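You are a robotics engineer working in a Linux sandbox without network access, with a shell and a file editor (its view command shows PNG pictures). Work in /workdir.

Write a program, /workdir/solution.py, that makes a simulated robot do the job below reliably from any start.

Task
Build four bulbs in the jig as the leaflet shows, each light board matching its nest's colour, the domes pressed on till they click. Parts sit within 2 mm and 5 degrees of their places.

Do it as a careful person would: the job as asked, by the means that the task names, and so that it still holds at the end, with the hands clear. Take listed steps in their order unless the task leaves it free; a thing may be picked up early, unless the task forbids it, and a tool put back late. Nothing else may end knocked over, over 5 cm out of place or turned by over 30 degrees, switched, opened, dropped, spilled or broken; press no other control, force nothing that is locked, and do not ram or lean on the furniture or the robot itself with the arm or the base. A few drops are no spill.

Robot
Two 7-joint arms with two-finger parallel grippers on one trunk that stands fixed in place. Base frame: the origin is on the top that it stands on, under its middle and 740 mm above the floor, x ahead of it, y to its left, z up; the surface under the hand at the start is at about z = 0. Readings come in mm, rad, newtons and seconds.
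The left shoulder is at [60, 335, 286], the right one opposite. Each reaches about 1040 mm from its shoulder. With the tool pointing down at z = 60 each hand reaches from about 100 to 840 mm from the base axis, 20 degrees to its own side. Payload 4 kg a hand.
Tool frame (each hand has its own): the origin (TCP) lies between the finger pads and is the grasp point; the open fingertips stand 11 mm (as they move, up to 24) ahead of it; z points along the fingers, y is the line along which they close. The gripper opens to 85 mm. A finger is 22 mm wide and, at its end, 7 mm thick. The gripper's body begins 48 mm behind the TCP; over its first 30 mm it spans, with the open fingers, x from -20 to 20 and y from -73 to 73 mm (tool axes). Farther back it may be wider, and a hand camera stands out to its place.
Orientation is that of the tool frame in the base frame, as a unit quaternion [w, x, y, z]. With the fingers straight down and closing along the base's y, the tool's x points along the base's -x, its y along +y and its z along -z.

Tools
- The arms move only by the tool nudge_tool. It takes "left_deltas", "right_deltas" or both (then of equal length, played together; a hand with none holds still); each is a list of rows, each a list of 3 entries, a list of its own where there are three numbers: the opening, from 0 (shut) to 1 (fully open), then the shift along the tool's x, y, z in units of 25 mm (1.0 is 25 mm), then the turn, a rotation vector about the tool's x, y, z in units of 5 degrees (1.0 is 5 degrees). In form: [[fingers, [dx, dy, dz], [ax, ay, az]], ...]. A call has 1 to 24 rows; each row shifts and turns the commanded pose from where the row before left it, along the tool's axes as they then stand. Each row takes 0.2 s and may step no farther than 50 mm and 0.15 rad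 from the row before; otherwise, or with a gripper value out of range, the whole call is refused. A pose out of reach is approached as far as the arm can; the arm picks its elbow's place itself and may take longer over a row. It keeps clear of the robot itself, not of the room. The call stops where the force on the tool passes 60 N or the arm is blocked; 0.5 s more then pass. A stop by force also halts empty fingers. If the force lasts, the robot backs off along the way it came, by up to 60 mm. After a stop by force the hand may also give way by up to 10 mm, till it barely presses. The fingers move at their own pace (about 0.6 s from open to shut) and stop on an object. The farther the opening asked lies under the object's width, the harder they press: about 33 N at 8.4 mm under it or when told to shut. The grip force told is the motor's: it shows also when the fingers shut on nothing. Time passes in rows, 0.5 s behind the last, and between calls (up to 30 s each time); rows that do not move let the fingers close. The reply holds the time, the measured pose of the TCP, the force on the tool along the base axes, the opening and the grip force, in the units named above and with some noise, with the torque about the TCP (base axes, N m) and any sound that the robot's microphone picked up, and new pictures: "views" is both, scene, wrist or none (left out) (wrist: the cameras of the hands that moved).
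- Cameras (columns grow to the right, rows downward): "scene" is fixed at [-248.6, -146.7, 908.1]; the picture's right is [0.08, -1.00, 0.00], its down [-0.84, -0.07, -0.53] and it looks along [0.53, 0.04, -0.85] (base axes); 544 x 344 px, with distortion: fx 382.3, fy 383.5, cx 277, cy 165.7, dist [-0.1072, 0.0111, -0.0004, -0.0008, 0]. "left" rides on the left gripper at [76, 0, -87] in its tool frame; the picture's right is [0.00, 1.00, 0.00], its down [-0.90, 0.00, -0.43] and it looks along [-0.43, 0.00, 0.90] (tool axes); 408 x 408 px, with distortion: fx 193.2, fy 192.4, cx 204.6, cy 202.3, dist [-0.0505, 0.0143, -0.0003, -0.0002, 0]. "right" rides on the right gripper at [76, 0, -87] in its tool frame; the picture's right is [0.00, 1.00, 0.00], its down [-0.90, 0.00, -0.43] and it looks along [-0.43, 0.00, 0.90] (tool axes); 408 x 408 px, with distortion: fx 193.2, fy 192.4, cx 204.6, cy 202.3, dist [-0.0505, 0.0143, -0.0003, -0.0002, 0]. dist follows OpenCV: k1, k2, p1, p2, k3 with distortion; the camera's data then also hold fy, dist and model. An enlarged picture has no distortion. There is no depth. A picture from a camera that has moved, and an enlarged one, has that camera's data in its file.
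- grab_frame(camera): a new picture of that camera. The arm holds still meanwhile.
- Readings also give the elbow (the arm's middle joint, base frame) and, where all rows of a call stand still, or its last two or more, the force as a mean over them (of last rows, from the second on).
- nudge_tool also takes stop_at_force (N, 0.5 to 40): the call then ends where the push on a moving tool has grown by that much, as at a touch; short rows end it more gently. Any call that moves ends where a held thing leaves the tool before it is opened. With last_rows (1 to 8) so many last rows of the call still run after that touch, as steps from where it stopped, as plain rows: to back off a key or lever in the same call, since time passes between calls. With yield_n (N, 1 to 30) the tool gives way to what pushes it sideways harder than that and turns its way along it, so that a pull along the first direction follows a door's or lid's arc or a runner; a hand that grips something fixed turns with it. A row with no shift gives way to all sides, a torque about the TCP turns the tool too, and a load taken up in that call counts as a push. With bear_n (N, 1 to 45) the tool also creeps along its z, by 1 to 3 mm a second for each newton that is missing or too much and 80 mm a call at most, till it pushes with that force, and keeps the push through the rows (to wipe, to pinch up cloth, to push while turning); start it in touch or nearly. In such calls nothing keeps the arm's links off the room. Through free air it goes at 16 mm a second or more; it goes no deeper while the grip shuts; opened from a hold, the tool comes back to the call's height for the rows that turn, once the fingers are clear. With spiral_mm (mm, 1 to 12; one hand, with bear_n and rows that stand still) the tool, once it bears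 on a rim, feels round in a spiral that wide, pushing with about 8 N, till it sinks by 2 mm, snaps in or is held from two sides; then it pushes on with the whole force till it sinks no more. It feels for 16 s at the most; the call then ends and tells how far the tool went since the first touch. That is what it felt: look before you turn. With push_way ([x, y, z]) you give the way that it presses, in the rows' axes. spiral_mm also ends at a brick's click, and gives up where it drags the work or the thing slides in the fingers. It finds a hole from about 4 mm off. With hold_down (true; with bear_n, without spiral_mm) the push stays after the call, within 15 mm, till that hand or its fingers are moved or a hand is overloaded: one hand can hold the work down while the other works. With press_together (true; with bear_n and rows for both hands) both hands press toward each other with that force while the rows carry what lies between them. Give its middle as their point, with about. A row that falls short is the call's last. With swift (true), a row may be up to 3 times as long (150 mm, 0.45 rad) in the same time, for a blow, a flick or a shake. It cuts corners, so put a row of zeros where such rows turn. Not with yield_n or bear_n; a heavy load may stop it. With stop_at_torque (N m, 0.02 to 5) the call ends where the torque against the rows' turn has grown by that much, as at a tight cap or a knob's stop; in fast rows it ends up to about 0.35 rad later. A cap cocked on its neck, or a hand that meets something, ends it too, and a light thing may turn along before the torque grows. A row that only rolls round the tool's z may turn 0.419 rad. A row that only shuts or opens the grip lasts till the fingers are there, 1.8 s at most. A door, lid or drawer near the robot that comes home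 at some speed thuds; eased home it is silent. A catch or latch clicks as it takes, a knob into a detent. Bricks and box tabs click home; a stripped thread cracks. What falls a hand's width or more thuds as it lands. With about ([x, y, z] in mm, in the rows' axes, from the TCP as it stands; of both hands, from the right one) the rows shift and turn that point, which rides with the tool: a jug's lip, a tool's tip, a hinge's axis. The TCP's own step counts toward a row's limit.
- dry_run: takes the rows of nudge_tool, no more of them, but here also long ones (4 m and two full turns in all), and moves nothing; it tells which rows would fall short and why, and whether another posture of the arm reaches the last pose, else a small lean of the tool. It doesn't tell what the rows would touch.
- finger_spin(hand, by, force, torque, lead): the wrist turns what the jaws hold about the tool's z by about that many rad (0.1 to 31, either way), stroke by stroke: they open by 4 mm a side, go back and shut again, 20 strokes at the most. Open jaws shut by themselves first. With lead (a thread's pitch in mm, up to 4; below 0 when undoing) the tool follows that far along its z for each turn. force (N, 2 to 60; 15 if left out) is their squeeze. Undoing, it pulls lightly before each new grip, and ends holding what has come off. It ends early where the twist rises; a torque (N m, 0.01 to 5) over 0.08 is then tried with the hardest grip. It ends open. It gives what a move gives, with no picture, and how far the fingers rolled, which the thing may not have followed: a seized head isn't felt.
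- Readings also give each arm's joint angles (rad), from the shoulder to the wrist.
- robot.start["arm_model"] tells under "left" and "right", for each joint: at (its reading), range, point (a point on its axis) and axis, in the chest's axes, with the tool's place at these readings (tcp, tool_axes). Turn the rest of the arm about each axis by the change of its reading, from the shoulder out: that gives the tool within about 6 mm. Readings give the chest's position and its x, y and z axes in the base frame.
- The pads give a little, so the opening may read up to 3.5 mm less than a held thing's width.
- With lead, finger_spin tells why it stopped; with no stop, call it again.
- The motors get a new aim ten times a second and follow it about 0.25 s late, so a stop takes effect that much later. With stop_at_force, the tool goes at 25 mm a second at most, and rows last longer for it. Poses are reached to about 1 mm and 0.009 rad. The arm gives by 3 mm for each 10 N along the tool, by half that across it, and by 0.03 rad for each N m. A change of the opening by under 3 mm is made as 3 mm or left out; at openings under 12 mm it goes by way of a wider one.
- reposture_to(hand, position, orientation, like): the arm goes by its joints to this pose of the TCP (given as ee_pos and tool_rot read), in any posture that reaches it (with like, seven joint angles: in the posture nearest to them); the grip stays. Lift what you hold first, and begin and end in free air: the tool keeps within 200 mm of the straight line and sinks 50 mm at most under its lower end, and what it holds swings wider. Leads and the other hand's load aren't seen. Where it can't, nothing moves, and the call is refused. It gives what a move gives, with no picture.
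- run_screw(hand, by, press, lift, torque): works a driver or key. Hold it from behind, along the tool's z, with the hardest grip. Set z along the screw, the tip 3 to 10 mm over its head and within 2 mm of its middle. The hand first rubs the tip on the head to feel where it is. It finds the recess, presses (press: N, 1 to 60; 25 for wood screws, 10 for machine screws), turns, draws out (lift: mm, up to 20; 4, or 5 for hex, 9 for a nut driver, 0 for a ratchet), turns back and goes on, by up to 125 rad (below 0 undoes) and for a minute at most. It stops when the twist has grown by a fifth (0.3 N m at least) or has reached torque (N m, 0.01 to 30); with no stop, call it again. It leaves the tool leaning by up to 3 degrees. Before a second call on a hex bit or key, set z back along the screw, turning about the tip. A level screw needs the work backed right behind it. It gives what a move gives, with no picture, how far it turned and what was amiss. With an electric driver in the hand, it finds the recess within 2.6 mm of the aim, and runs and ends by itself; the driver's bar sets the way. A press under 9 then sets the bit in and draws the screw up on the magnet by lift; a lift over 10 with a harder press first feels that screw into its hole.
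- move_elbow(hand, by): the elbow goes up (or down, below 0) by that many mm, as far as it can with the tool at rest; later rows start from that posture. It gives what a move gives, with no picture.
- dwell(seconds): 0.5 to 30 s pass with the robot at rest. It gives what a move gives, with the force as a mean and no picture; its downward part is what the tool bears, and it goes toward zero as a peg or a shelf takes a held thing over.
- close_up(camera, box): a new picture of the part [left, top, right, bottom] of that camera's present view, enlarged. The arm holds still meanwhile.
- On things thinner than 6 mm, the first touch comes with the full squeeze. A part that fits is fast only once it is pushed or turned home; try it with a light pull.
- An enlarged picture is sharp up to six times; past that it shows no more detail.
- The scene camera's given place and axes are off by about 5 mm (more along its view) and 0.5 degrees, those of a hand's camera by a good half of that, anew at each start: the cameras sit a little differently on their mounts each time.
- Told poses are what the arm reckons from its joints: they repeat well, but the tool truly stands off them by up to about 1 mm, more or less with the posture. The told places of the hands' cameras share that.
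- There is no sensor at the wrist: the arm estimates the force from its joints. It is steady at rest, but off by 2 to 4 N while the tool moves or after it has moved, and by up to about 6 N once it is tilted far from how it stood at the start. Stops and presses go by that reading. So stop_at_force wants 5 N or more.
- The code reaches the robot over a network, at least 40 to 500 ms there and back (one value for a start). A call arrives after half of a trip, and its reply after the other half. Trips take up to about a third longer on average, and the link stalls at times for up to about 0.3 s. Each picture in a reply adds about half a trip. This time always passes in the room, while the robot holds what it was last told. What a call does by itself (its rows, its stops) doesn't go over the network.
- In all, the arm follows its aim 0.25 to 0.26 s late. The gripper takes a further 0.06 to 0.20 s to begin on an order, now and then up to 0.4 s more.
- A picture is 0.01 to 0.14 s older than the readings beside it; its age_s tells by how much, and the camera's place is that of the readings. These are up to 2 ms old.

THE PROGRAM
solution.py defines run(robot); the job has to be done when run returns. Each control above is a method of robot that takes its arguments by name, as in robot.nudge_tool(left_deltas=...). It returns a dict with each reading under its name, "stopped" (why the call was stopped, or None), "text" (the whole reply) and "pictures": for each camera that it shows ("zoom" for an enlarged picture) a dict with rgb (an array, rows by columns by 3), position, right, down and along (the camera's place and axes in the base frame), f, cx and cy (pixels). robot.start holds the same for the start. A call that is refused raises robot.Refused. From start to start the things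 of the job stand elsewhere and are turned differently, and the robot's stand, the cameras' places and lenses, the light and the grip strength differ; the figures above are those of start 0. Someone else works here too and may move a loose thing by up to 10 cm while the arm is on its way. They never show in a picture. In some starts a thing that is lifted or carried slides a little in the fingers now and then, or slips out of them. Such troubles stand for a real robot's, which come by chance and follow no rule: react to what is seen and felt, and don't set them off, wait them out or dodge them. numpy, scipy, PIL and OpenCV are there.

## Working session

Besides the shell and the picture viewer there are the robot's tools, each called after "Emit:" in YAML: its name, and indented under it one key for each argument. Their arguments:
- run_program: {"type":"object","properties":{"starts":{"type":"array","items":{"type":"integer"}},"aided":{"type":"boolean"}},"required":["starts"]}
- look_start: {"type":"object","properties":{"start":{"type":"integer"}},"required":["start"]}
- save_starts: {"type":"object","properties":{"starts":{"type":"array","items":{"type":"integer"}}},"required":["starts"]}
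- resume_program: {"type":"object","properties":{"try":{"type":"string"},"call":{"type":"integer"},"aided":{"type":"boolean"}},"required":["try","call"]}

Start 0 reads:
clock: 0.0
left_ee_pos: [433.8, 152.3, 276.7]
left_tool_rot: [0.0, 0.0, 1.0, 0.0]
left_force: [0.0, 0.0, 0.0]
left_moment: [0.0, 0.0, 0.0]
left_width: 85.1
left_grip_force: 0.1
left_joint angles: [-0.049, 0.358, -0.679, 1.607, 0.234, 1.258, 2.471]
left_elbow: [203.1, 344.0, 681.0]
right_ee_pos: [462.2, -287.1, 292.8]
right_tool_rot: [0.0, 0.001, 1.0, -0.001]
right_force: [0.0, 0.0, 0.0]
right_moment: [0.0, 0.0, 0.0]
right_width: 85.1
right_grip_force: 0.0
right_joint angles: [-0.737, 0.67, -1.485, 1.59, 0.67, 1.504, 2.361]
right_elbow: [242.2, -511.0, 620.1]
chest position: [0.1, 0.1, 285.8]
chest axes: [[1.0, -0.0002, 0.0], [0.0002, 1.0, 0.0], [0.0, 0.0, 1.0]]
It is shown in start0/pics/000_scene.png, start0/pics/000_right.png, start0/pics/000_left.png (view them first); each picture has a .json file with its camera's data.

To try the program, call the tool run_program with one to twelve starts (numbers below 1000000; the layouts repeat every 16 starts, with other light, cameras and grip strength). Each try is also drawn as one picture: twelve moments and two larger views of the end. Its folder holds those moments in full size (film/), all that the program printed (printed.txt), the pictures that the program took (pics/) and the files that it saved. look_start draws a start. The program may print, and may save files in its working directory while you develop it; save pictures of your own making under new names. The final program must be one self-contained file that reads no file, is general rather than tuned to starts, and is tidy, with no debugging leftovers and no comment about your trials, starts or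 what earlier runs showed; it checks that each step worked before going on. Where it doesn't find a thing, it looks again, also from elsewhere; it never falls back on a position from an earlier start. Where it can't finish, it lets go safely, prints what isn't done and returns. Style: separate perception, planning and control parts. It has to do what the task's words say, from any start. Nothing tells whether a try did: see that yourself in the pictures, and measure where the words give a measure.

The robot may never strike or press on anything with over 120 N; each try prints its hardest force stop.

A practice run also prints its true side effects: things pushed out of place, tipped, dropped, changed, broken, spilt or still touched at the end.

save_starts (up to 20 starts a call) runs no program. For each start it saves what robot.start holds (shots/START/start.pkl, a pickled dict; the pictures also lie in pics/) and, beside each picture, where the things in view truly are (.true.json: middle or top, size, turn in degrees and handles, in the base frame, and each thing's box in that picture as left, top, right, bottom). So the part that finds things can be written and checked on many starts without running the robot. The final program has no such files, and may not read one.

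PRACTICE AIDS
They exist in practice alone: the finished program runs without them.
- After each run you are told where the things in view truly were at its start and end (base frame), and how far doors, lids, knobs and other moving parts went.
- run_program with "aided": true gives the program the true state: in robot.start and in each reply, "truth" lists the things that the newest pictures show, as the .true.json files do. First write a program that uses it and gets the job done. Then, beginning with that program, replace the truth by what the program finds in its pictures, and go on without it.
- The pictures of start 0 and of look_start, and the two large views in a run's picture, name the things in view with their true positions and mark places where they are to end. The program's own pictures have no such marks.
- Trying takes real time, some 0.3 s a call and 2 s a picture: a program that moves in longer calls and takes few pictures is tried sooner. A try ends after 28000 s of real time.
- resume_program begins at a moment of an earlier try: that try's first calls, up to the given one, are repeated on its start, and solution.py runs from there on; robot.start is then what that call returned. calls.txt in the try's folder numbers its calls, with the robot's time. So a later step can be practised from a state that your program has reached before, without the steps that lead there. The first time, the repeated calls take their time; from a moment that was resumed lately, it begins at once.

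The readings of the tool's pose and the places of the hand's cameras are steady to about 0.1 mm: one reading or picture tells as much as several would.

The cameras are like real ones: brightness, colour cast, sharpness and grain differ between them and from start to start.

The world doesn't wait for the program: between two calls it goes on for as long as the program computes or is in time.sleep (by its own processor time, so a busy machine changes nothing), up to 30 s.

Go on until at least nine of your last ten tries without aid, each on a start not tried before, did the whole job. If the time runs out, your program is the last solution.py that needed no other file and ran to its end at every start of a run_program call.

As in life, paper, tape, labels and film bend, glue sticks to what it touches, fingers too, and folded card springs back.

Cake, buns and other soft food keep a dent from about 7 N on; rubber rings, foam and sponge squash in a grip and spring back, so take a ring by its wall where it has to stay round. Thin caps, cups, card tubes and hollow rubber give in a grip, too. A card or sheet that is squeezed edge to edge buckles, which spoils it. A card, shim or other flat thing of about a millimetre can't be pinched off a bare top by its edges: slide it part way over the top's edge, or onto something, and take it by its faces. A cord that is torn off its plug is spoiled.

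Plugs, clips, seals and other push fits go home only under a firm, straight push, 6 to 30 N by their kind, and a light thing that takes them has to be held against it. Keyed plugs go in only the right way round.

```bash
cd /workdir; ls -laR . | head -50; cat start0/pics/*.json; nproc; free -g; python3 -c "import cv2, scipy, numpy; print(cv2.__version__, scipy.__version__, numpy.__version__)"
```

```text
.:
total 16
drwxr-xr-x  4 agent agent 4096 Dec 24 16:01 .
drwxr-xr-x 22 root  root  4096 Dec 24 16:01 ..
drwxr-xr-x  2 agent agent 4096 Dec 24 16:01 pics
drwxr-xr-x  3 agent agent 4096 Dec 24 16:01 start0

./pics:
total 8
drwxr-xr-x 2 agent agent 4096 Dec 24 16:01 .
drwxr-xr-x 4 agent agent 4096 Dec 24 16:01 ..

./start0:
total 12
drwxr-xr-x 3 agent agent 4096 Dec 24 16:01 .
drwxr-xr-x 4 agent agent 4096 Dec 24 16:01 ..
drwxr-xr-x 2 agent agent 4096 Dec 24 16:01 pics

./start0/pics:
total 712
drwxr-xr-x 2 agent agent   4096 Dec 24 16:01 .
drwxr-xr-x 3 agent agent   4096 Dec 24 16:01 ..
-rw-r--r-- 1 agent agent    267 Jan  1  1970 000_left.json
-rw-r--r-- 1 agent agent 203993 Jan  1  1970 000_left.png
-rw-r--r-- 1 agent agent    274 Jan  1  1970 000_right.json
-rw-r--r-- 1 agent agent 235987 Jan  1  1970 000_right.png
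-rw-r--r-- 1 agent agent    275 Jan  1  1970 000_scene.json
-rw-r--r-- 1 agent agent 263538 Jan  1  1970 000_scene.png
{"position": [358.1, 151.8, 365.9], "right": [-0.0005, 1.0, 0.001], "down": [0.9023, 0.0, 0.431], "along": [0.4311, 0.0012, -0.9023], "f": 193.2, "cx": 204.6, "cy": 202.3, "fy": 192.4, "dist": [-0.0505, 0.0143, -0.0003, -0.0002, 0], "model": "radial", "age_s": 0.027}{"position": [385.7, -287.2, 380.3], "right": [0.0011, 1.0, -0.0006], "down": [0.9021, -0.0007, 0.4315], "along": [0.4315, -0.001, -0.9021], "f": 193.2, "cx": 204.6, "cy": 202.3, "fy": 192.4, "dist": [-0.0505, 0.0143, -0.0003, -0.0002, 0], "model": "radial", "age_s": 0.046}{"position": [-248.6, -146.7, 908.1], "right": [0.0804, -0.9968, 0.0], "down": [-0.8426, -0.068, -0.5342], "along": [0.5325, 0.043, -0.8454], "f": 382.3, "cx": 277.0, "cy": 165.7, "fy": 383.5, "dist": [-0.1072, 0.0111, -0.0004, -0.0008, 0], "model": "radial", "age_s": 0.074}2
               total        used        free      shared  buff/cache   available
Mem:               3           0           3           0           0           3
Swap:              0           0           0
4.12.0 1.16.1 2.3.5
```

View /workdir/start0/pics/000_scene.png

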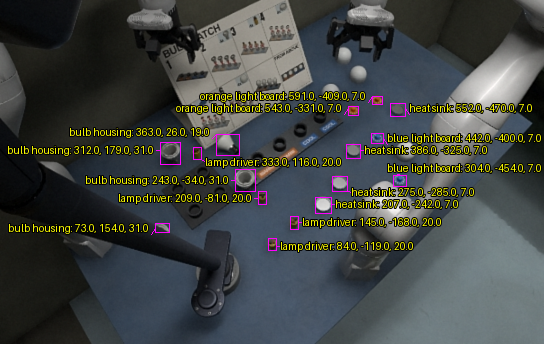

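View /workdir/start0/pics/000_right.png

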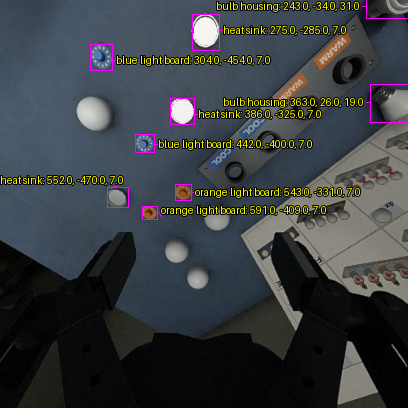

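View /workdir/start0/pics/000_left.png

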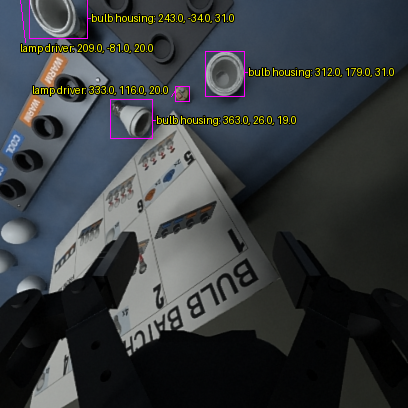

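Emit:
save_starts:
  starts: [0,1,2,3,4,5,6,7,8,9,10,11,12,13,14,15]

```text
shots/0: start.pkl, pics/000_scene.true.json, pics/000_right.true.json, pics/000_left.true.json
shots/1: start.pkl, pics/000_scene.true.json, pics/000_right.true.json, pics/000_left.true.json
shots/2: start.pkl, pics/000_scene.true.json, pics/000_right.true.json, pics/000_left.true.json
shots/3: start.pkl, pics/000_scene.true.json, pics/000_right.true.json, pics/000_left.true.json
shots/4: start.pkl, pics/000_scene.true.json, pics/000_right.true.json, pics/000_left.true.json
shots/5: start.pkl, pics/000_scene.true.json, pics/000_right.true.json, pics/000_left.true.json
shots/6: start.pkl, pics/000_scene.true.json, pics/000_right.true.json, pics/000_left.true.json
shots/7: start.pkl, pics/000_scene.true.json, pics/000_right.true.json, pics/000_left.true.json
shots/8: start.pkl, pics/000_scene.true.json, pics/000_right.true.json, pics/000_left.true.json
shots/9: start.pkl, pics/000_scene.true.json, pics/000_right.true.json, pics/000_left.true.json
shots/10: start.pkl, pics/000_scene.true.json, pics/000_right.true.json, pics/000_left.true.json
shots/11: start.pkl, pics/000_scene.true.json, pics/000_right.true.json, pics/000_left.true.json
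shots/12: start.pkl, pics/000_scene.true.json, pics/000_right.true.json, pics/000_left.true.json
shots/13: start.pkl, pics/000_scene.true.json, pics/000_right.true.json, pics/000_left.true.json
shots/14: start.pkl, pics/000_scene.true.json, pics/000_right.true.json, pics/000_left.true.json
shots/15: start.pkl, pics/000_scene.true.json, pics/000_right.true.json, pics/000_left.true.json
```

```bash
cd /workdir; ls -R shots | head -40; ls pics | head; cat shots/0/*scene*.true.json 2>/dev/null || find . -name "*.true.json" | head
```

```text
shots:
0
1
10
11
12
13
14
15
2
3
4
5
6
7
8
9

shots/0:
pics
start.pkl

shots/0/pics:
000_left.json
000_left.png
000_left.true.json
000_right.json
000_right.png
000_right.true.json
000_scene.json
000_scene.png
000_scene.true.json

shots/1:
pics
start.pkl

shots/1/pics:
000_left.json
000_left.png
./shots/3/pics/000_scene.true.json
./shots/3/pics/000_right.true.json
./shots/3/pics/000_left.true.json
./shots/8/pics/000_scene.true.json
./shots/8/pics/000_right.true.json
./shots/8/pics/000_left.true.json
./shots/5/pics/000_scene.true.json
./shots/5/pics/000_right.true.json
./shots/5/pics/000_left.true.json
./shots/9/pics/000_scene.true.json
```

```bash
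cd /workdir; cat shots/0/pics/000_scene.true.json; echo; python3 -c "
import pickle
d=pickle.load(open('shots/0/start.pkl','rb'))
for k,v in d.items():
    if k=='pictures':
        for c,p in v.items(): print(c,{a:(b if a!='rgb' else b.shape) for a,b in p.items()})
    else: print(k,':',v)
"
python3 -c "
from PIL import Image
W=Image.new('RGB',(544*3,344*3))
for j in range(2):
    W=Image.new('RGB',(544*3,344*3))
    for i in range(9):
        s=j*9+i
        if s>15: break
        W.paste(Image.open(f'shots/{s}/pics/000_scene.png'),((i%3)*544,(i//3)*344))
    W.save(f'/tmp/m{j}.png')
"
```

```text
{"time_s": 0.0, "things": [{"name": "bulb housing", "centre": [363.0, 26.0, 19.0], "size": [52.0, 52.0, 62.0], "yaw": -38.0, "tilt": 74, "foot_top_z": [-23.0, 61.0], "box": [216, 134, 239, 155]}, {"name": "lamp driver", "centre": [145.0, -168.0, 20.0], "size": [20.0, 20.0, 40.0], "yaw": -166.0, "tilt": 0, "foot_top_z": [0.0, 40.0], "box": [290, 216, 298, 229]}, {"name": "heat sink", "centre": [207.0, -242.0, 7.0], "size": [40.0, 40.0, 14.0], "yaw": 104.0, "tilt": 0, "foot_top_z": [0.0, 14.0], "box": [315, 197, 331, 213]}, {"name": "orange light board", "centre": [543.0, -331.0, 7.0], "size": [34.0, 34.0, 13.0], "yaw": 112.0, "tilt": 0, "foot_top_z": [0.0, 13.0], "box": [348, 106, 358, 115]}, {"name": "bulb housing", "centre": [243.0, -34.0, 31.0], "size": [52.0, 52.0, 62.0], "yaw": 42.0, "tilt": 0, "foot_top_z": [0.0, 62.0], "box": [235, 169, 255, 191]}, {"name": "lamp driver", "centre": [84.0, -119.0, 20.0], "size": [20.0, 20.0, 40.0], "yaw": 6.0, "tilt": 0, "foot_top_z": [0.0, 40.0], "box": [268, 238, 276, 250]}, {"name": "heat sink", "centre": [275.0, -285.0, 7.0], "size": [40.0, 40.0, 14.0], "yaw": -92.0, "tilt": 0, "foot_top_z": [0.0, 14.0], "box": [332, 176, 347, 191]},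 {"name": "orange light board", "centre": [591.0, -409.0, 7.0], "size": [34.0, 34.0, 13.0], "yaw": -157.0, "tilt": 0, "foot_top_z": [0.0, 13.0], "box": [372, 96, 382, 104]}, {"name": "bulb housing", "centre": [73.0, 154.0, 31.0], "size": [52.0, 52.0, 62.0], "yaw": 31.0, "tilt": 0, "foot_top_z": [0.0, 62.0], "box": [155, 223, 169, 232]}, {"name": "lamp driver", "centre": [209.0, -81.0, 20.0], "size": [20.0, 20.0, 40.0], "yaw": 100.0, "tilt": 0, "foot_top_z": [0.0, 40.0], "box": [258, 191, 266, 204]}, {"name": "heat sink", "centre": [386.0, -325.0, 7.0], "size": [40.0, 40.0, 14.0], "yaw": -152.0, "tilt": 0, "foot_top_z": [0.0, 14.0], "box": [346, 144, 360, 158]}, {"name": "blue light board", "centre": [304.0, -454.0, 7.0], "size": [34.0, 34.0, 13.0], "yaw": -91.0, "tilt": 0, "foot_top_z": [0.0, 13.0], "box": [393, 175, 406, 186]}, {"name": "bulb housing", "centre": [312.0, 179.0, 31.0], "size": [52.0, 52.0, 62.0], "yaw": -57.0, "tilt": 0, "foot_top_z": [0.0, 62.0], "box": [160, 142, 180, 164]}, {"name": "lamp driver", "centre": [333.0, 116.0, 20.0], "size": [20.0, 20.0, 40.0], "yaw": 39.0, "tilt": 0, "foot_top_z": [0.0, 40.0], "box": [193, 147, 201, 159]}, {"name": "heat sink", "centre": [552.0, -470.0, 7.0], "size": [40.0, 40.0, 14.0], "yaw": -141.0, "tilt": 0, "foot_top_z": [0.0, 14.0], "box": [390, 103, 405, 116]}, {"name": "blue light board", "centre": [442.0, -400.0, 7.0], "size": [34.0, 34.0, 13.0], "yaw": -29.0, "tilt": 0, "foot_top_z": [0.0, 13.0], "box": [371, 133, 383, 143]}]}
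stopped : None
text : clock: 0.0
left_ee_pos: [433.8, 152.3, 276.7]
left_tool_rot: [0.0, 0.0, 1.0, 0.0]
left_force: [0.0, 0.0, 0.0]
left_moment: [0.0, 0.0, 0.0]
left_width: 85.1
left_grip_force: 0.1
left_joint angles: [-0.049, 0.358, -0.679, 1.607, 0.234, 1.258, 2.471]
left_elbow: [203.1, 344.0, 681.0]
right_ee_pos: [462.2, -287.1, 292.8]
right_tool_rot: [0.0, 0.001, 1.0, -0.001]
right_force: [0.0, 0.0, 0.0]
right_moment: [0.0, 0.0, 0.0]
right_width: 85.1
right_grip_force: 0.0
right_joint angles: [-0.737, 0.67, -1.485, 1.59, 0.67, 1.504, 2.361]
right_elbow: [242.2, -511.0, 620.1]
chest position: [0.1, 0.1, 285.8]
chest axes: [[1.0, -0.0002, 0.0], [0.0002, 1.0, 0.0], [0.0, 0.0, 1.0]]
clock : 0.0
left_ee_pos : [433.8, 152.3, 276.7]
left_tool_rot : [0.0, 0.0, 1.0, 0.0]
left_force : [0.0, 0.0, 0.0]
left_moment : [0.0, 0.0, 0.0]
left_width : 85.1
left_grip_force : 0.1
left_joint angles : [-0.049, 0.358, -0.679, 1.607, 0.234, 1.258, 2.471]
left_elbow : [203.1, 344.0, 681.0]
right_ee_pos : [462.2, -287.1, 292.8]
right_tool_rot : [0.0, 0.001, 1.0, -0.001]
right_force : [0.0, 0.0, 0.0]
right_moment : [0.0, 0.0, 0.0]
right_width : 85.1
right_grip_force : 0.0
right_joint angles : [-0.737, 0.67, -1.485, 1.59, 0.67, 1.504, 2.361]
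right_elbow : [242.2, -511.0, 620.1]
chest position : [0.1, 0.1, 285.8]
chest axes : [[1.0, -0.0002, 0.0], [0.0002, 1.0, 0.0], [0.0, 0.0, 1.0]]
scene {'position': array([-248.6, -146.7,  908.1]), 'right': array([ 0.0804, -0.9968,  0.    ]), 'down': array([-0.8426, -0.068 , -0.5342]), 'along': array([ 0.5325,  0.043 , -0.8454]), 'f': 382.3, 'cx': 277.0, 'cy': 165.7, 'fy': 383.5, 'dist': array([-0.1072,  0.0111, -0.0004, -0.0008,  0.    ]), 'model': 'radial', 'age_s': 0.074, 'rgb': (344, 544, 3)}
right {'position': array([ 385.7, -287.2,  380.3]), 'right': array([ 1.1e-03,  1.0e+00, -6.0e-04]), 'down': array([ 9.021e-01, -7.000e-04,  4.315e-01]), 'along': array([ 0.4315, -0.001 , -0.9021]), 'f': 193.2, 'cx': 204.6, 'cy': 202.3, 'fy': 192.4, 'dist': array([-0.0505,  0.0143, -0.0003, -0.0002,  0.    ]), 'model': 'radial', 'age_s': 0.046, 'rgb': (408, 408, 3)}
left {'position': array([358.1, 151.8, 365.9]), 'right': array([-5.e-04,  1.e+00,  1.e-03]), 'down': array([0.9023, 0.    , 0.431 ]), 'along': array([ 0.4311,  0.0012, -0.9023]), 'f': 193.2, 'cx': 204.6, 'cy': 202.3, 'fy': 192.4, 'dist': array([-0.0505,  0.0143, -0.0003, -0.0002,  0.    ]), 'model': 'radial', 'age_s': 0.027, 'rgb': (408, 408, 3)}
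arm_model : {'left': {'at': [-0.04835, 0.35814, -0.67841, 1.60692, 0.233, 1.25908, 2.47051], 'range': [[-3.05433, 3.05433], [-2.19911, 2.19911], [-3.05433, 3.05433], [0.03491, 2.53073], [-3.05433, 3.05433], [-2.04204, 2.04204], [-3.05433, 3.05433]], 'point': [[60.0, 330.0, -128.3], [59.7, 335.4, 0.0], [133.1, 345.3, 197.1], [203.3, 343.7, 395.5], [355.1, 215.2, 333.0], [434.0, 152.4, 300.5], [433.9, 152.2, 133.1]], 'axis': [[0.0, 0.0, -1.0], [-0.0483, 0.9988, 0.0], [0.3501, 0.0169, 0.9365], [0.5495, 0.806, -0.22], [0.7455, -0.5919, -0.3065], [0.6218, 0.7832, -0.0002], [0.0, -0.0002, -1.0]], 'slides': [False, False, False, False, False, False, False], 'tcp': [433.9, 152.2, -9.0], 'tool_axes': [[-1.0, -0.0001, 0.0], [-0.0001, 1.0, -0.0002], [0.0, -0.0002, -1.0]]}, 'right': {'at': [-0.73688, 0.66986, -1.48545, 1.5893, 0.67056, 1.50412, 2.36143], 'range': [[-3.05433, 3.05433], [-2.19911, 2.19911], [-3.05433, 3.05433], [0.03491, 2.53073], [-3.05433, 3.05433], [-2.04204, 2.04204], [-3.05433, 3.05433]], 'point': [[60.0, -330.0, -128.3], [56.4, -334.0, 0.0], [148.8, -426.5, 165.0], [242.3, -510.5, 333.8], [387.0, -360.7, 323.7], [462.1, -286.4, 316.6], [462.1, -286.6, 149.1]], 'axis': [[0.0, 0.0, 1.0], [0.672, 0.7406, 0.0], [-0.4598, 0.4172, -0.7839], [-0.5212, 0.588, 0.6186], [-0.7104, -0.7006, 0.0674], [-0.7023, 0.7119, -0.0017], [-0.0007, 0.0017, 1.0]], 'slides': [False, False, False, False, False, False, False], 'tcp': [462.2, -286.8, 7.1], 'tool_axes': [[-1.0, 0.0016, -0.0007], [0.0016, 1.0, -0.0017], [0.0007, -0.0017, -1.0]]}}
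```

View /tmp/m0.png

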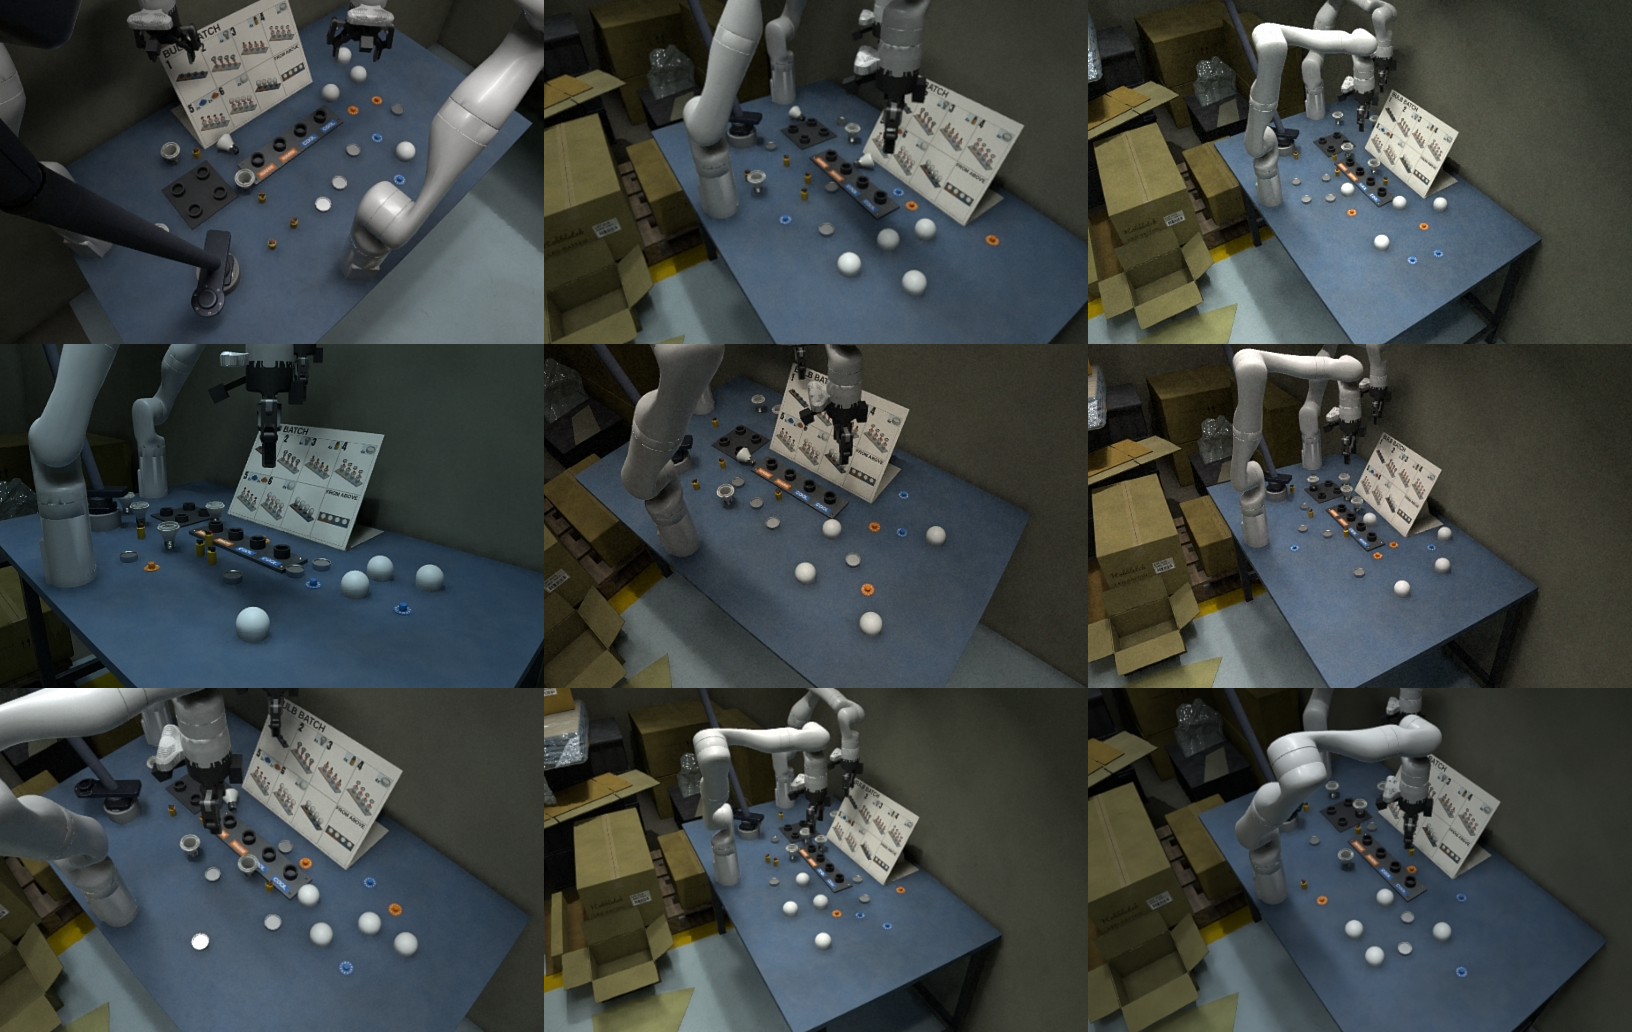

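View /tmp/m1.png

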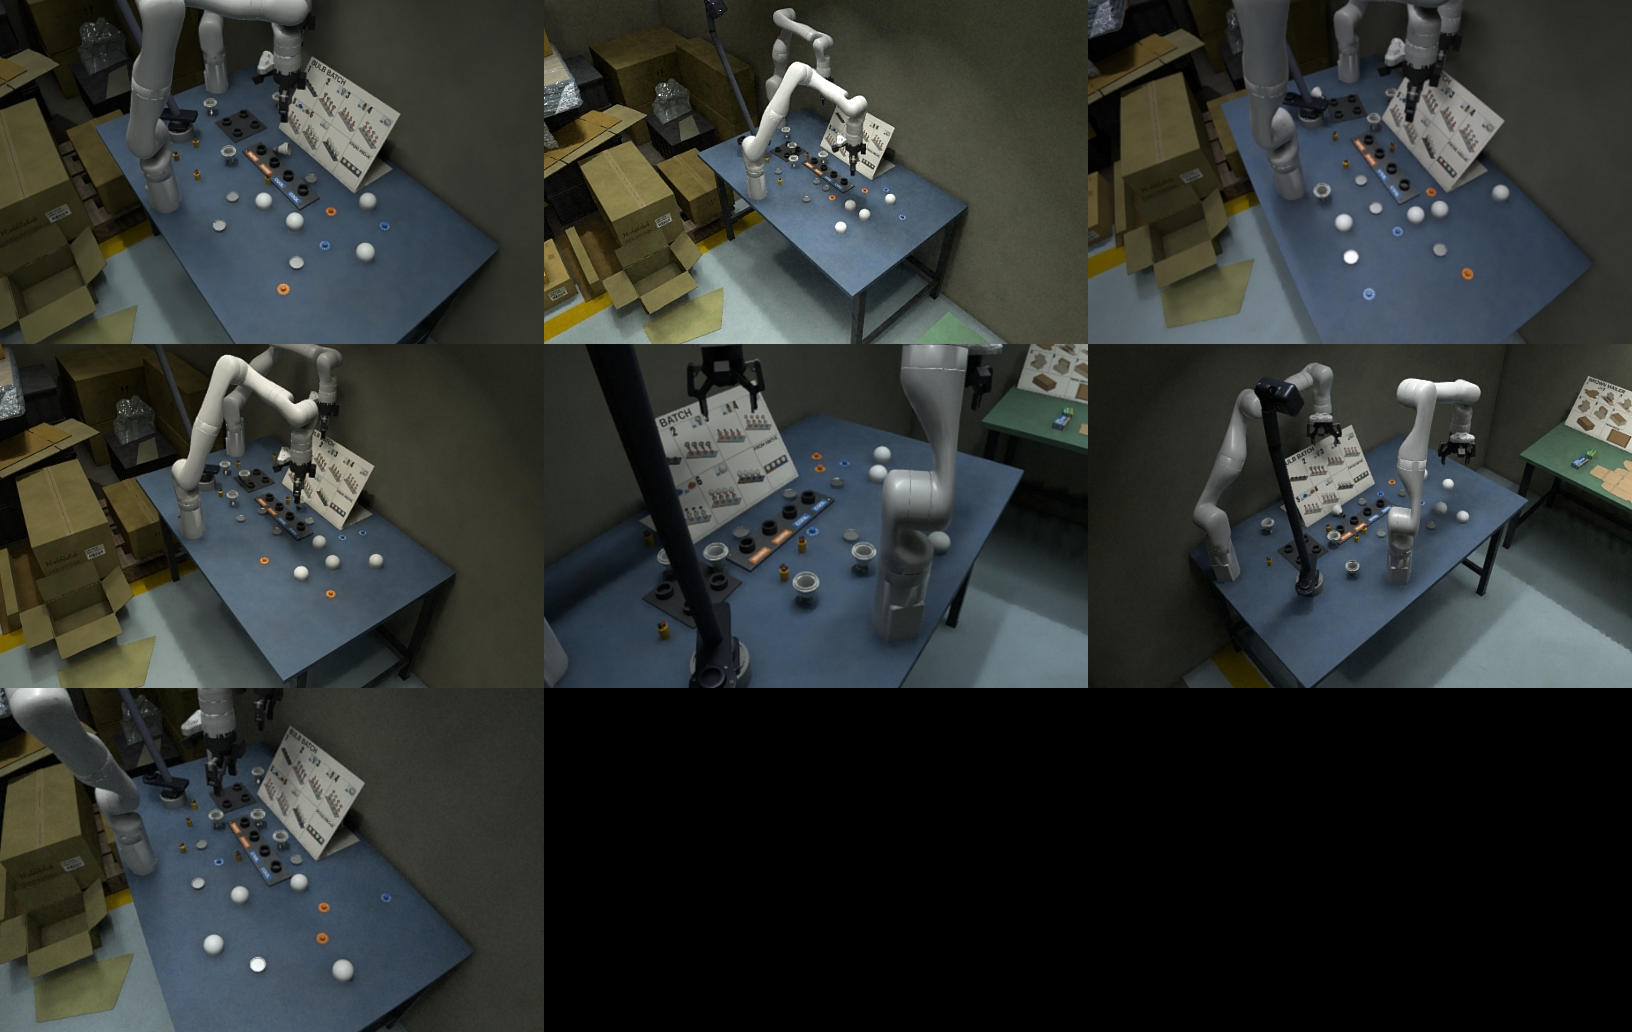

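```bash
cd /workdir; cat > solution.py <<'EOF'
def run(robot):
    r = robot.close_up(camera="scene", box=[150, 0, 320, 155])
    print(r["text"])
    print({k: v for k, v in r["pictures"]["zoom"].items() if k != "rgb"}, r["pictures"]["zoom"]["rgb"].shape)
    robot.close_up(camera="scene", box=[155, 30, 245, 110])
    robot.close_up(camera="scene", box=[225, 0, 315, 80])
    robot.close_up(camera="scene", box=[180, 70, 270, 150])
    robot.close_up(camera="scene", box=[235, 40, 325, 120])
    robot.close_up(camera="scene", box=[150, 130, 280, 240])
    robot.close_up(camera="scene", box=[230, 100, 350, 200])
    robot.close_up(camera="scene", box=[310, 40, 420, 160])
    robot.close_up(camera="left", box=[0, 0, 260, 260])
    robot.close_up(camera="right", box=[70, 30, 270, 230])
EOF
python3 - <<'EOF'
import json,glob
for s in range(16):
    T={}
    for c in ['scene','left','right']:
        for t in json.load(open(f'shots/{s}/pics/000_{c}.true.json'))['things']:
            T[(t['name'],tuple(t['centre']))]=t
    print('start',s,len(T))
    for n in sorted(set(k[0] for k in T)):
        print('   ',n,[(tuple(int(a) for a in t['centre']),)+((t['tilt'],) if t.get('tilt') else ()) for k,t in T.items() if k[0]==n])
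EOF
```

```text
start 0 16
    blue light board [((304, -454, 7),), ((442, -400, 7),)]
    bulb housing [((363, 26, 19), 74), ((243, -34, 31),), ((73, 154, 31),), ((312, 179, 31),)]
    heat sink [((207, -242, 7),), ((275, -285, 7),), ((386, -325, 7),), ((552, -470, 7),)]
    lamp driver [((145, -168, 20),), ((84, -119, 20),), ((209, -81, 20),), ((333, 116, 20),)]
    orange light board [((543, -331, 7),), ((591, -409, 7),)]
start 1 16
    blue light board [((247, -344, 7),), ((545, -174, 7),)]
    bulb housing [((138, -246, 31),), ((427, -69, 19), 74), ((158, 178, 18), 75), ((376, 67, 31),)]
    heat sink [((323, 182, 7),), ((111, -26, 7),), ((348, -198, 7),), ((365, -367, 7),)]
    lamp driver [((93, -203, 20),), ((272, -179, 20),), ((188, -109, 20),), ((279, -252, 20),)]
    orange light board [((584, -226, 7),), ((795, -320, 7),)]
start 2 16
    blue light board [((738, -494, 7),), ((651, -540, 7),)]
    bulb housing [((380, 261, 31),), ((436, -88, 31),), ((298, 6, 31),), ((192, 263, 31),)]
    heat sink [((201, -315, 7),), ((245, -170, 7),), ((128, -217, 7),), ((295, -290, 7),)]
    lamp driver [((246, -30, 20),), ((73, -51, 20),), ((286, -134, 20),), ((497, -155, 20),)]
    orange light board [((676, -371, 7),), ((394, -347, 7),)]
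start 3 16
    blue light board [((553, -351, 7),), ((706, -452, 7),)]
    bulb housing [((314, 14, 31),), ((105, 10, 31),), ((225, -164, 31),), ((32, 114, 31),)]
    heat sink [((391, -331, 7),), ((579, -268, 7),), ((147, -231, 7),), ((520, -300, 7),)]
    lamp driver [((136, -94, 20),), ((305, -203, 20),), ((339, -247, 20),), ((317, -140, 20),)]
    orange light board [((449, -109, 7),), ((211, -276, 7),)]
start 4 16
    blue light board [((685, -370, 7),), ((730, -229, 7),)]
    bulb housing [((183, -193, 31),), ((243, -19, 21), 67), ((363, 197, 31),), ((287, 274, 31),)]
    heat sink [((270, -212, 7),), ((213, -115, 7),), ((316, -295, 7),), ((525, -448, 7),)]
    lamp driver [((78, -117, 20),), ((120, 200, 20),), ((159, -30, 20),), ((338, -194, 20),)]
    orange light board [((610, -340, 7),), ((548, -536, 7),)]
start 5 16
    blue light board [((726, -217, 7),), ((217, -343, 7),)]
    bulb dome [((458, -108, 22),)]
    bulb housing [((147, 89, 37),), ((387, -36, 31),), ((278, 154, 31),), ((317, 51, 31),)]
    heat sink [((317, -236, 7),), ((157, -64, 7),), ((208, -224, 7),), ((493, -430, 7),)]
    lamp driver [((208, -125, 20),), ((388, -221, 20),), ((54, 54, 20),)]
    orange light board [((535, -314, 7),), ((581, -234, 7),)]
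start 6 16
    blue light board [((702, -248, 7),), ((619, -476, 7),)]
    bulb housing [((228, -158, 31),), ((322, 20, 18), 75), ((80, 151, 31),), ((385, -222, 31),)]
    heat sink [((482, -139, 7),), ((290, -228, 7),), ((276, -416, 7),), ((448, -365, 7),)]
    lamp driver [((152, -15, 20),), ((248, -49, 20),), ((391, 206, 20),), ((439, -267, 20),)]
    orange light board [((758, -327, 7),), ((535, -187, 7),)]
start 7 16
    blue light board [((719, -422, 7),), ((615, -395, 7),)]
    bulb dome [((356, -274, 22),)]
    bulb housing [((359, 204, 31),), ((274, 12, 31),), ((357, -26, 31),), ((260, -127, 31),)]
    heat sink [((136, -19, 7),), ((613, -310, 7),), ((247, -308, 7),), ((560, -201, 7),)]
    lamp driver [((167, -179, 20),), ((209, -193, 20),), ((89, 179, 20),)]
    orange light board [((735, -210, 7),), ((531, -409, 7),)]
start 8 16
    blue light board [((663, -254, 7),), ((665, -520, 7),)]
    bulb housing [((269, -175, 31),), ((142, 190, 31),), ((347, 220, 31),), ((272, 88, 37),)]
    heat sink [((328, 26, 7),), ((134, -80, 7),), ((497, -363, 7),), ((499, -474, 7),)]
    lamp driver [((58, 87, 20),), ((281, -6, 20),), ((485, -86, 20),), ((152, -293, 20),)]
    orange light board [((493, -157, 7),), ((221, -334, 7),)]
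start 9 16
    blue light board [((580, -421, 7),), ((759, -324, 7),)]
    bulb housing [((81, 146, 31),), ((220, -118, 31),), ((345, 229, 31),), ((393, -45, 18), 75)]
    heat sink [((255, -403, 7),), ((514, -164, 7),), ((504, -497, 7),), ((269, -283, 7),)]
    lamp driver [((130, -215, 20),), ((27, -134, 20),), ((371, -197, 20),), ((78, -56, 20),)]
    orange light board [((590, -289, 7),), ((478, -580, 7),)]
start 10 16
    blue light board [((781, -455, 7),), ((711, -257, 7),)]
    bulb dome [((600, -465, 22),)]
    bulb housing [((190, 27, 37),), ((213, -88, 31),), ((132, 194, 31),), ((371, -42, 31),)]
    heat sink [((312, -364, 7),), ((401, -273, 7),), ((136, -150, 7),), ((349, -223, 7),)]
    lamp driver [((395, 253, 20),), ((277, -7, 20),), ((160, -247, 20),)]
    orange light board [((438, -335, 7),), ((602, -271, 7),)]
start 11 16
    blue light board [((398, -601, 7),), ((435, -394, 7),)]
    bulb dome [((745, -174, 22),)]
    bulb housing [((-20, 145, 18), 75), ((175, -343, 31),), ((251, 25, 31),), ((285, 199, 31),)]
    heat sink [((275, -241, 7),), ((351, -335, 7),), ((321, -515, 7),), ((569, -425, 7),)]
    lamp driver [((124, -74, 20),), ((347, -72, 20),), ((205, -193, 20),)]
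    orange light board [((515, -220, 7),), ((657, -474, 7),)]
start 12 16
    blue light board [((750, -195, 7),), ((669, -241, 7),)]
    bulb housing [((180, 52, 37),), ((169, -115, 31),), ((63, 121, 31),), ((465, -91, 31),)]
    heat sink [((399, -268, 7),), ((523, -174, 7),), ((233, -216, 7),), ((311, -149, 7),)]
    lamp driver [((271, 297, 20),), ((111, 189, 20),), ((97, -69, 20),), ((409, -60, 20),)]
    orange light board [((385, -436, 7),), ((653, -553, 7),)]
start 13 16
    blue light board [((369, -219, 7),), ((687, -373, 7),)]
    bulb housing [((215, -305, 31),), ((264, 6, 37),), ((269, 104, 37),), ((147, -169, 31),)]
    heat sink [((386, -45, 7),), ((534, -183, 7),), ((569, -323, 7),), ((327, -306, 7),)]
    lamp driver [((105, 109, 20),), ((392, 175, 20),), ((303, -184, 20),), ((218, -133, 20),)]
    orange light board [((750, -295, 7),), ((670, -292, 7),)]
start 14 16
    blue light board [((487, -451, 7),), ((548, -264, 7),)]
    bulb housing [((397, -86, 19), 74), ((217, -75, 31),), ((288, 209, 31),), ((59, -156, 31),)]
    heat sink [((329, -479, 7),), ((544, -366, 7),), ((480, -181, 7),), ((279, -267, 7),)]
    lamp driver [((288, -195, 20),), ((298, -43, 20),), ((239, -164, 20),), ((106, 173, 20),)]
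    orange light board [((354, -334, 7),), ((638, -320, 7),)]
start 15 16
    blue light board [((299, -247, 7),), ((851, -239, 7),)]
    bulb housing [((369, -38, 31),), ((479, -122, 31),), ((283, 219, 31),), ((225, -84, 31),)]
    heat sink [((212, -197, 7),), ((275, -356, 7),), ((547, -172, 7),), ((541, -557, 7),)]
    lamp driver [((162, -239, 20),), ((98, -16, 20),), ((124, -111, 20),), ((360, -220, 20),)]
    orange light board [((688, -429, 7),), ((672, -326, 7),)]
```

Emit:
run_program:
  starts: [0]

```text
start 0: the program ran to its end; ended at 2 s after 10 calls; force stops 0; side effects: none; picture: runs/002_start0/film.png
truly, at the start (base frame, mm): bulb housing middle [363.0, 26.0, 19.0], turned -38.0 degrees; lamp driver middle [145.0, -168.0, 20.0], turned -166.0 degrees; heat sink middle [207.0, -242.0, 7.0], turned 104.0 degrees; orange light board middle [543.0, -331.0, 7.0], turned 112.0 degrees; bulb housing middle [243.0, -34.0, 31.0], turned 42.0 degrees; lamp driver middle [84.0, -119.0, 20.0], turned 6.0 degrees; heat sink middle [275.0, -285.0, 7.0], turned -92.0 degrees; orange light board middle [591.0, -409.0, 7.0], turned -157.0 degrees; bulb housing middle [73.0, 154.0, 31.0], turned 31.0 degrees; lamp driver middle [209.0, -81.0, 20.0], turned 100.0 degrees; heat sink middle [386.0, -325.0, 7.0], turned -152.0 degrees; blue light board middle [304.0, -454.0, 7.0], turned -91.0 degrees; bulb housing middle [312.0, 179.0, 31.0], turned -57.0 degrees; lamp driver middle [333.0, 116.0, 20.0], turned 39.0 degrees; heat sink middle [552.0, -470.0, 7.0], turned -141.0 degrees; blue light board middle [442.0, -400.0, 7.0], turned -29.0 degrees
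truly, at the end (base frame, mm): bulb housing middle [363.0, 26.0, 19.0], turned -38.0 degrees; lamp driver middle [145.0, -168.0, 20.0], turned -166.0 degrees; heat sink middle [207.0, -242.0, 7.0], turned 104.0 degrees; orange light board middle [543.0, -331.0, 7.0], turned 112.0 degrees; bulb housing middle [243.0, -34.0, 31.0], turned 42.0 degrees; lamp driver middle [84.0, -119.0, 20.0], turned 6.0 degrees; heat sink middle [275.0, -285.0, 7.0], turned -92.0 degrees; orange light board middle [591.0, -409.0, 7.0], turned -157.0 degrees; bulb housing middle [73.0, 154.0, 31.0], turned 31.0 degrees; lamp driver middle [209.0, -81.0, 20.0], turned 100.0 degrees; heat sink middle [386.0, -325.0, 7.0], turned -152.0 degrees; blue light board middle [304.0, -454.0, 7.0], turned -91.0 degrees; bulb housing middle [312.0, 179.0, 31.0], turned -57.0 degrees; lamp driver middle [333.0, 116.0, 20.0], turned 39.0 degrees; heat sink middle [552.0, -470.0, 7.0], turned -141.0 degrees; blue light board middle [442.0, -400.0, 7.0], turned -29.0 degrees
2.16 times; it has an f, cx and cy of its own
{'position': array([-248.6, -146.7,  908.1]), 'right': array([ 0.0804, -0.9968,  0.    ]), 'down': array([-0.8426, -0.068 , -0.5342]), 'along': array([ 0.5325,  0.043 , -0.8454]), 'f': 826.4, 'cx': 365.9, 'cy': 368.5, 'age_s': 0.077} (346, 544, 3)
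```

```bash
cd /workdir; ls -R runs/002_start0 | head -70; cat runs/002_start0/calls.txt; python3 -c "
from PIL import Image
import glob
fs=sorted(glob.glob('runs/002_start0/pics/*zoom*.png'))
print(fs)
W=Image.new('RGB',(544*3,408*4))
for i,f in enumerate(fs):
    W.paste(Image.open(f),((i%3)*544,(i//3)*408))
W.save('/tmp/m0.png')
"
```

```text
runs/002_start0:
calls.txt
film
film.png
pics
printed.txt
solution.py

runs/002_start0/film:
00_0s.png
01_0s.png
02_0s.png
03_0s.png
04_0s.png
05_0s.png
06_2s.png
07_2s.png
08_2s.png
09_2s.png
10_2s.png
11_2s.png

runs/002_start0/pics:
000_left.json
000_left.png
000_right.json
000_right.png
000_scene.json
000_scene.png
001_zoom.json
001_zoom.png
002_zoom.json
002_zoom.png
003_zoom.json
003_zoom.png
004_zoom.json
004_zoom.png
005_zoom.json
005_zoom.png
006_zoom.json
006_zoom.png
007_zoom.json
007_zoom.png
008_zoom.json
008_zoom.png
009_zoom.json
009_zoom.png
010_zoom.json
010_zoom.png
1 0.1 s close_up
2 0.2 s close_up
3 0.4 s close_up
4 0.6 s close_up
5 0.7 s close_up
6 0.9 s close_up
7 1.1 s close_up
8 1.2 s close_up
9 1.4 s close_up
10 1.6 s close_up
['runs/002_start0/pics/001_zoom.png', 'runs/002_start0/pics/002_zoom.png', 'runs/002_start0/pics/003_zoom.png', 'runs/002_start0/pics/004_zoom.png', 'runs/002_start0/pics/005_zoom.png', 'runs/002_start0/pics/006_zoom.png', 'runs/002_start0/pics/007_zoom.png', 'runs/002_start0/pics/008_zoom.png', 'runs/002_start0/pics/009_zoom.png', 'runs/002_start0/pics/010_zoom.png']
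```

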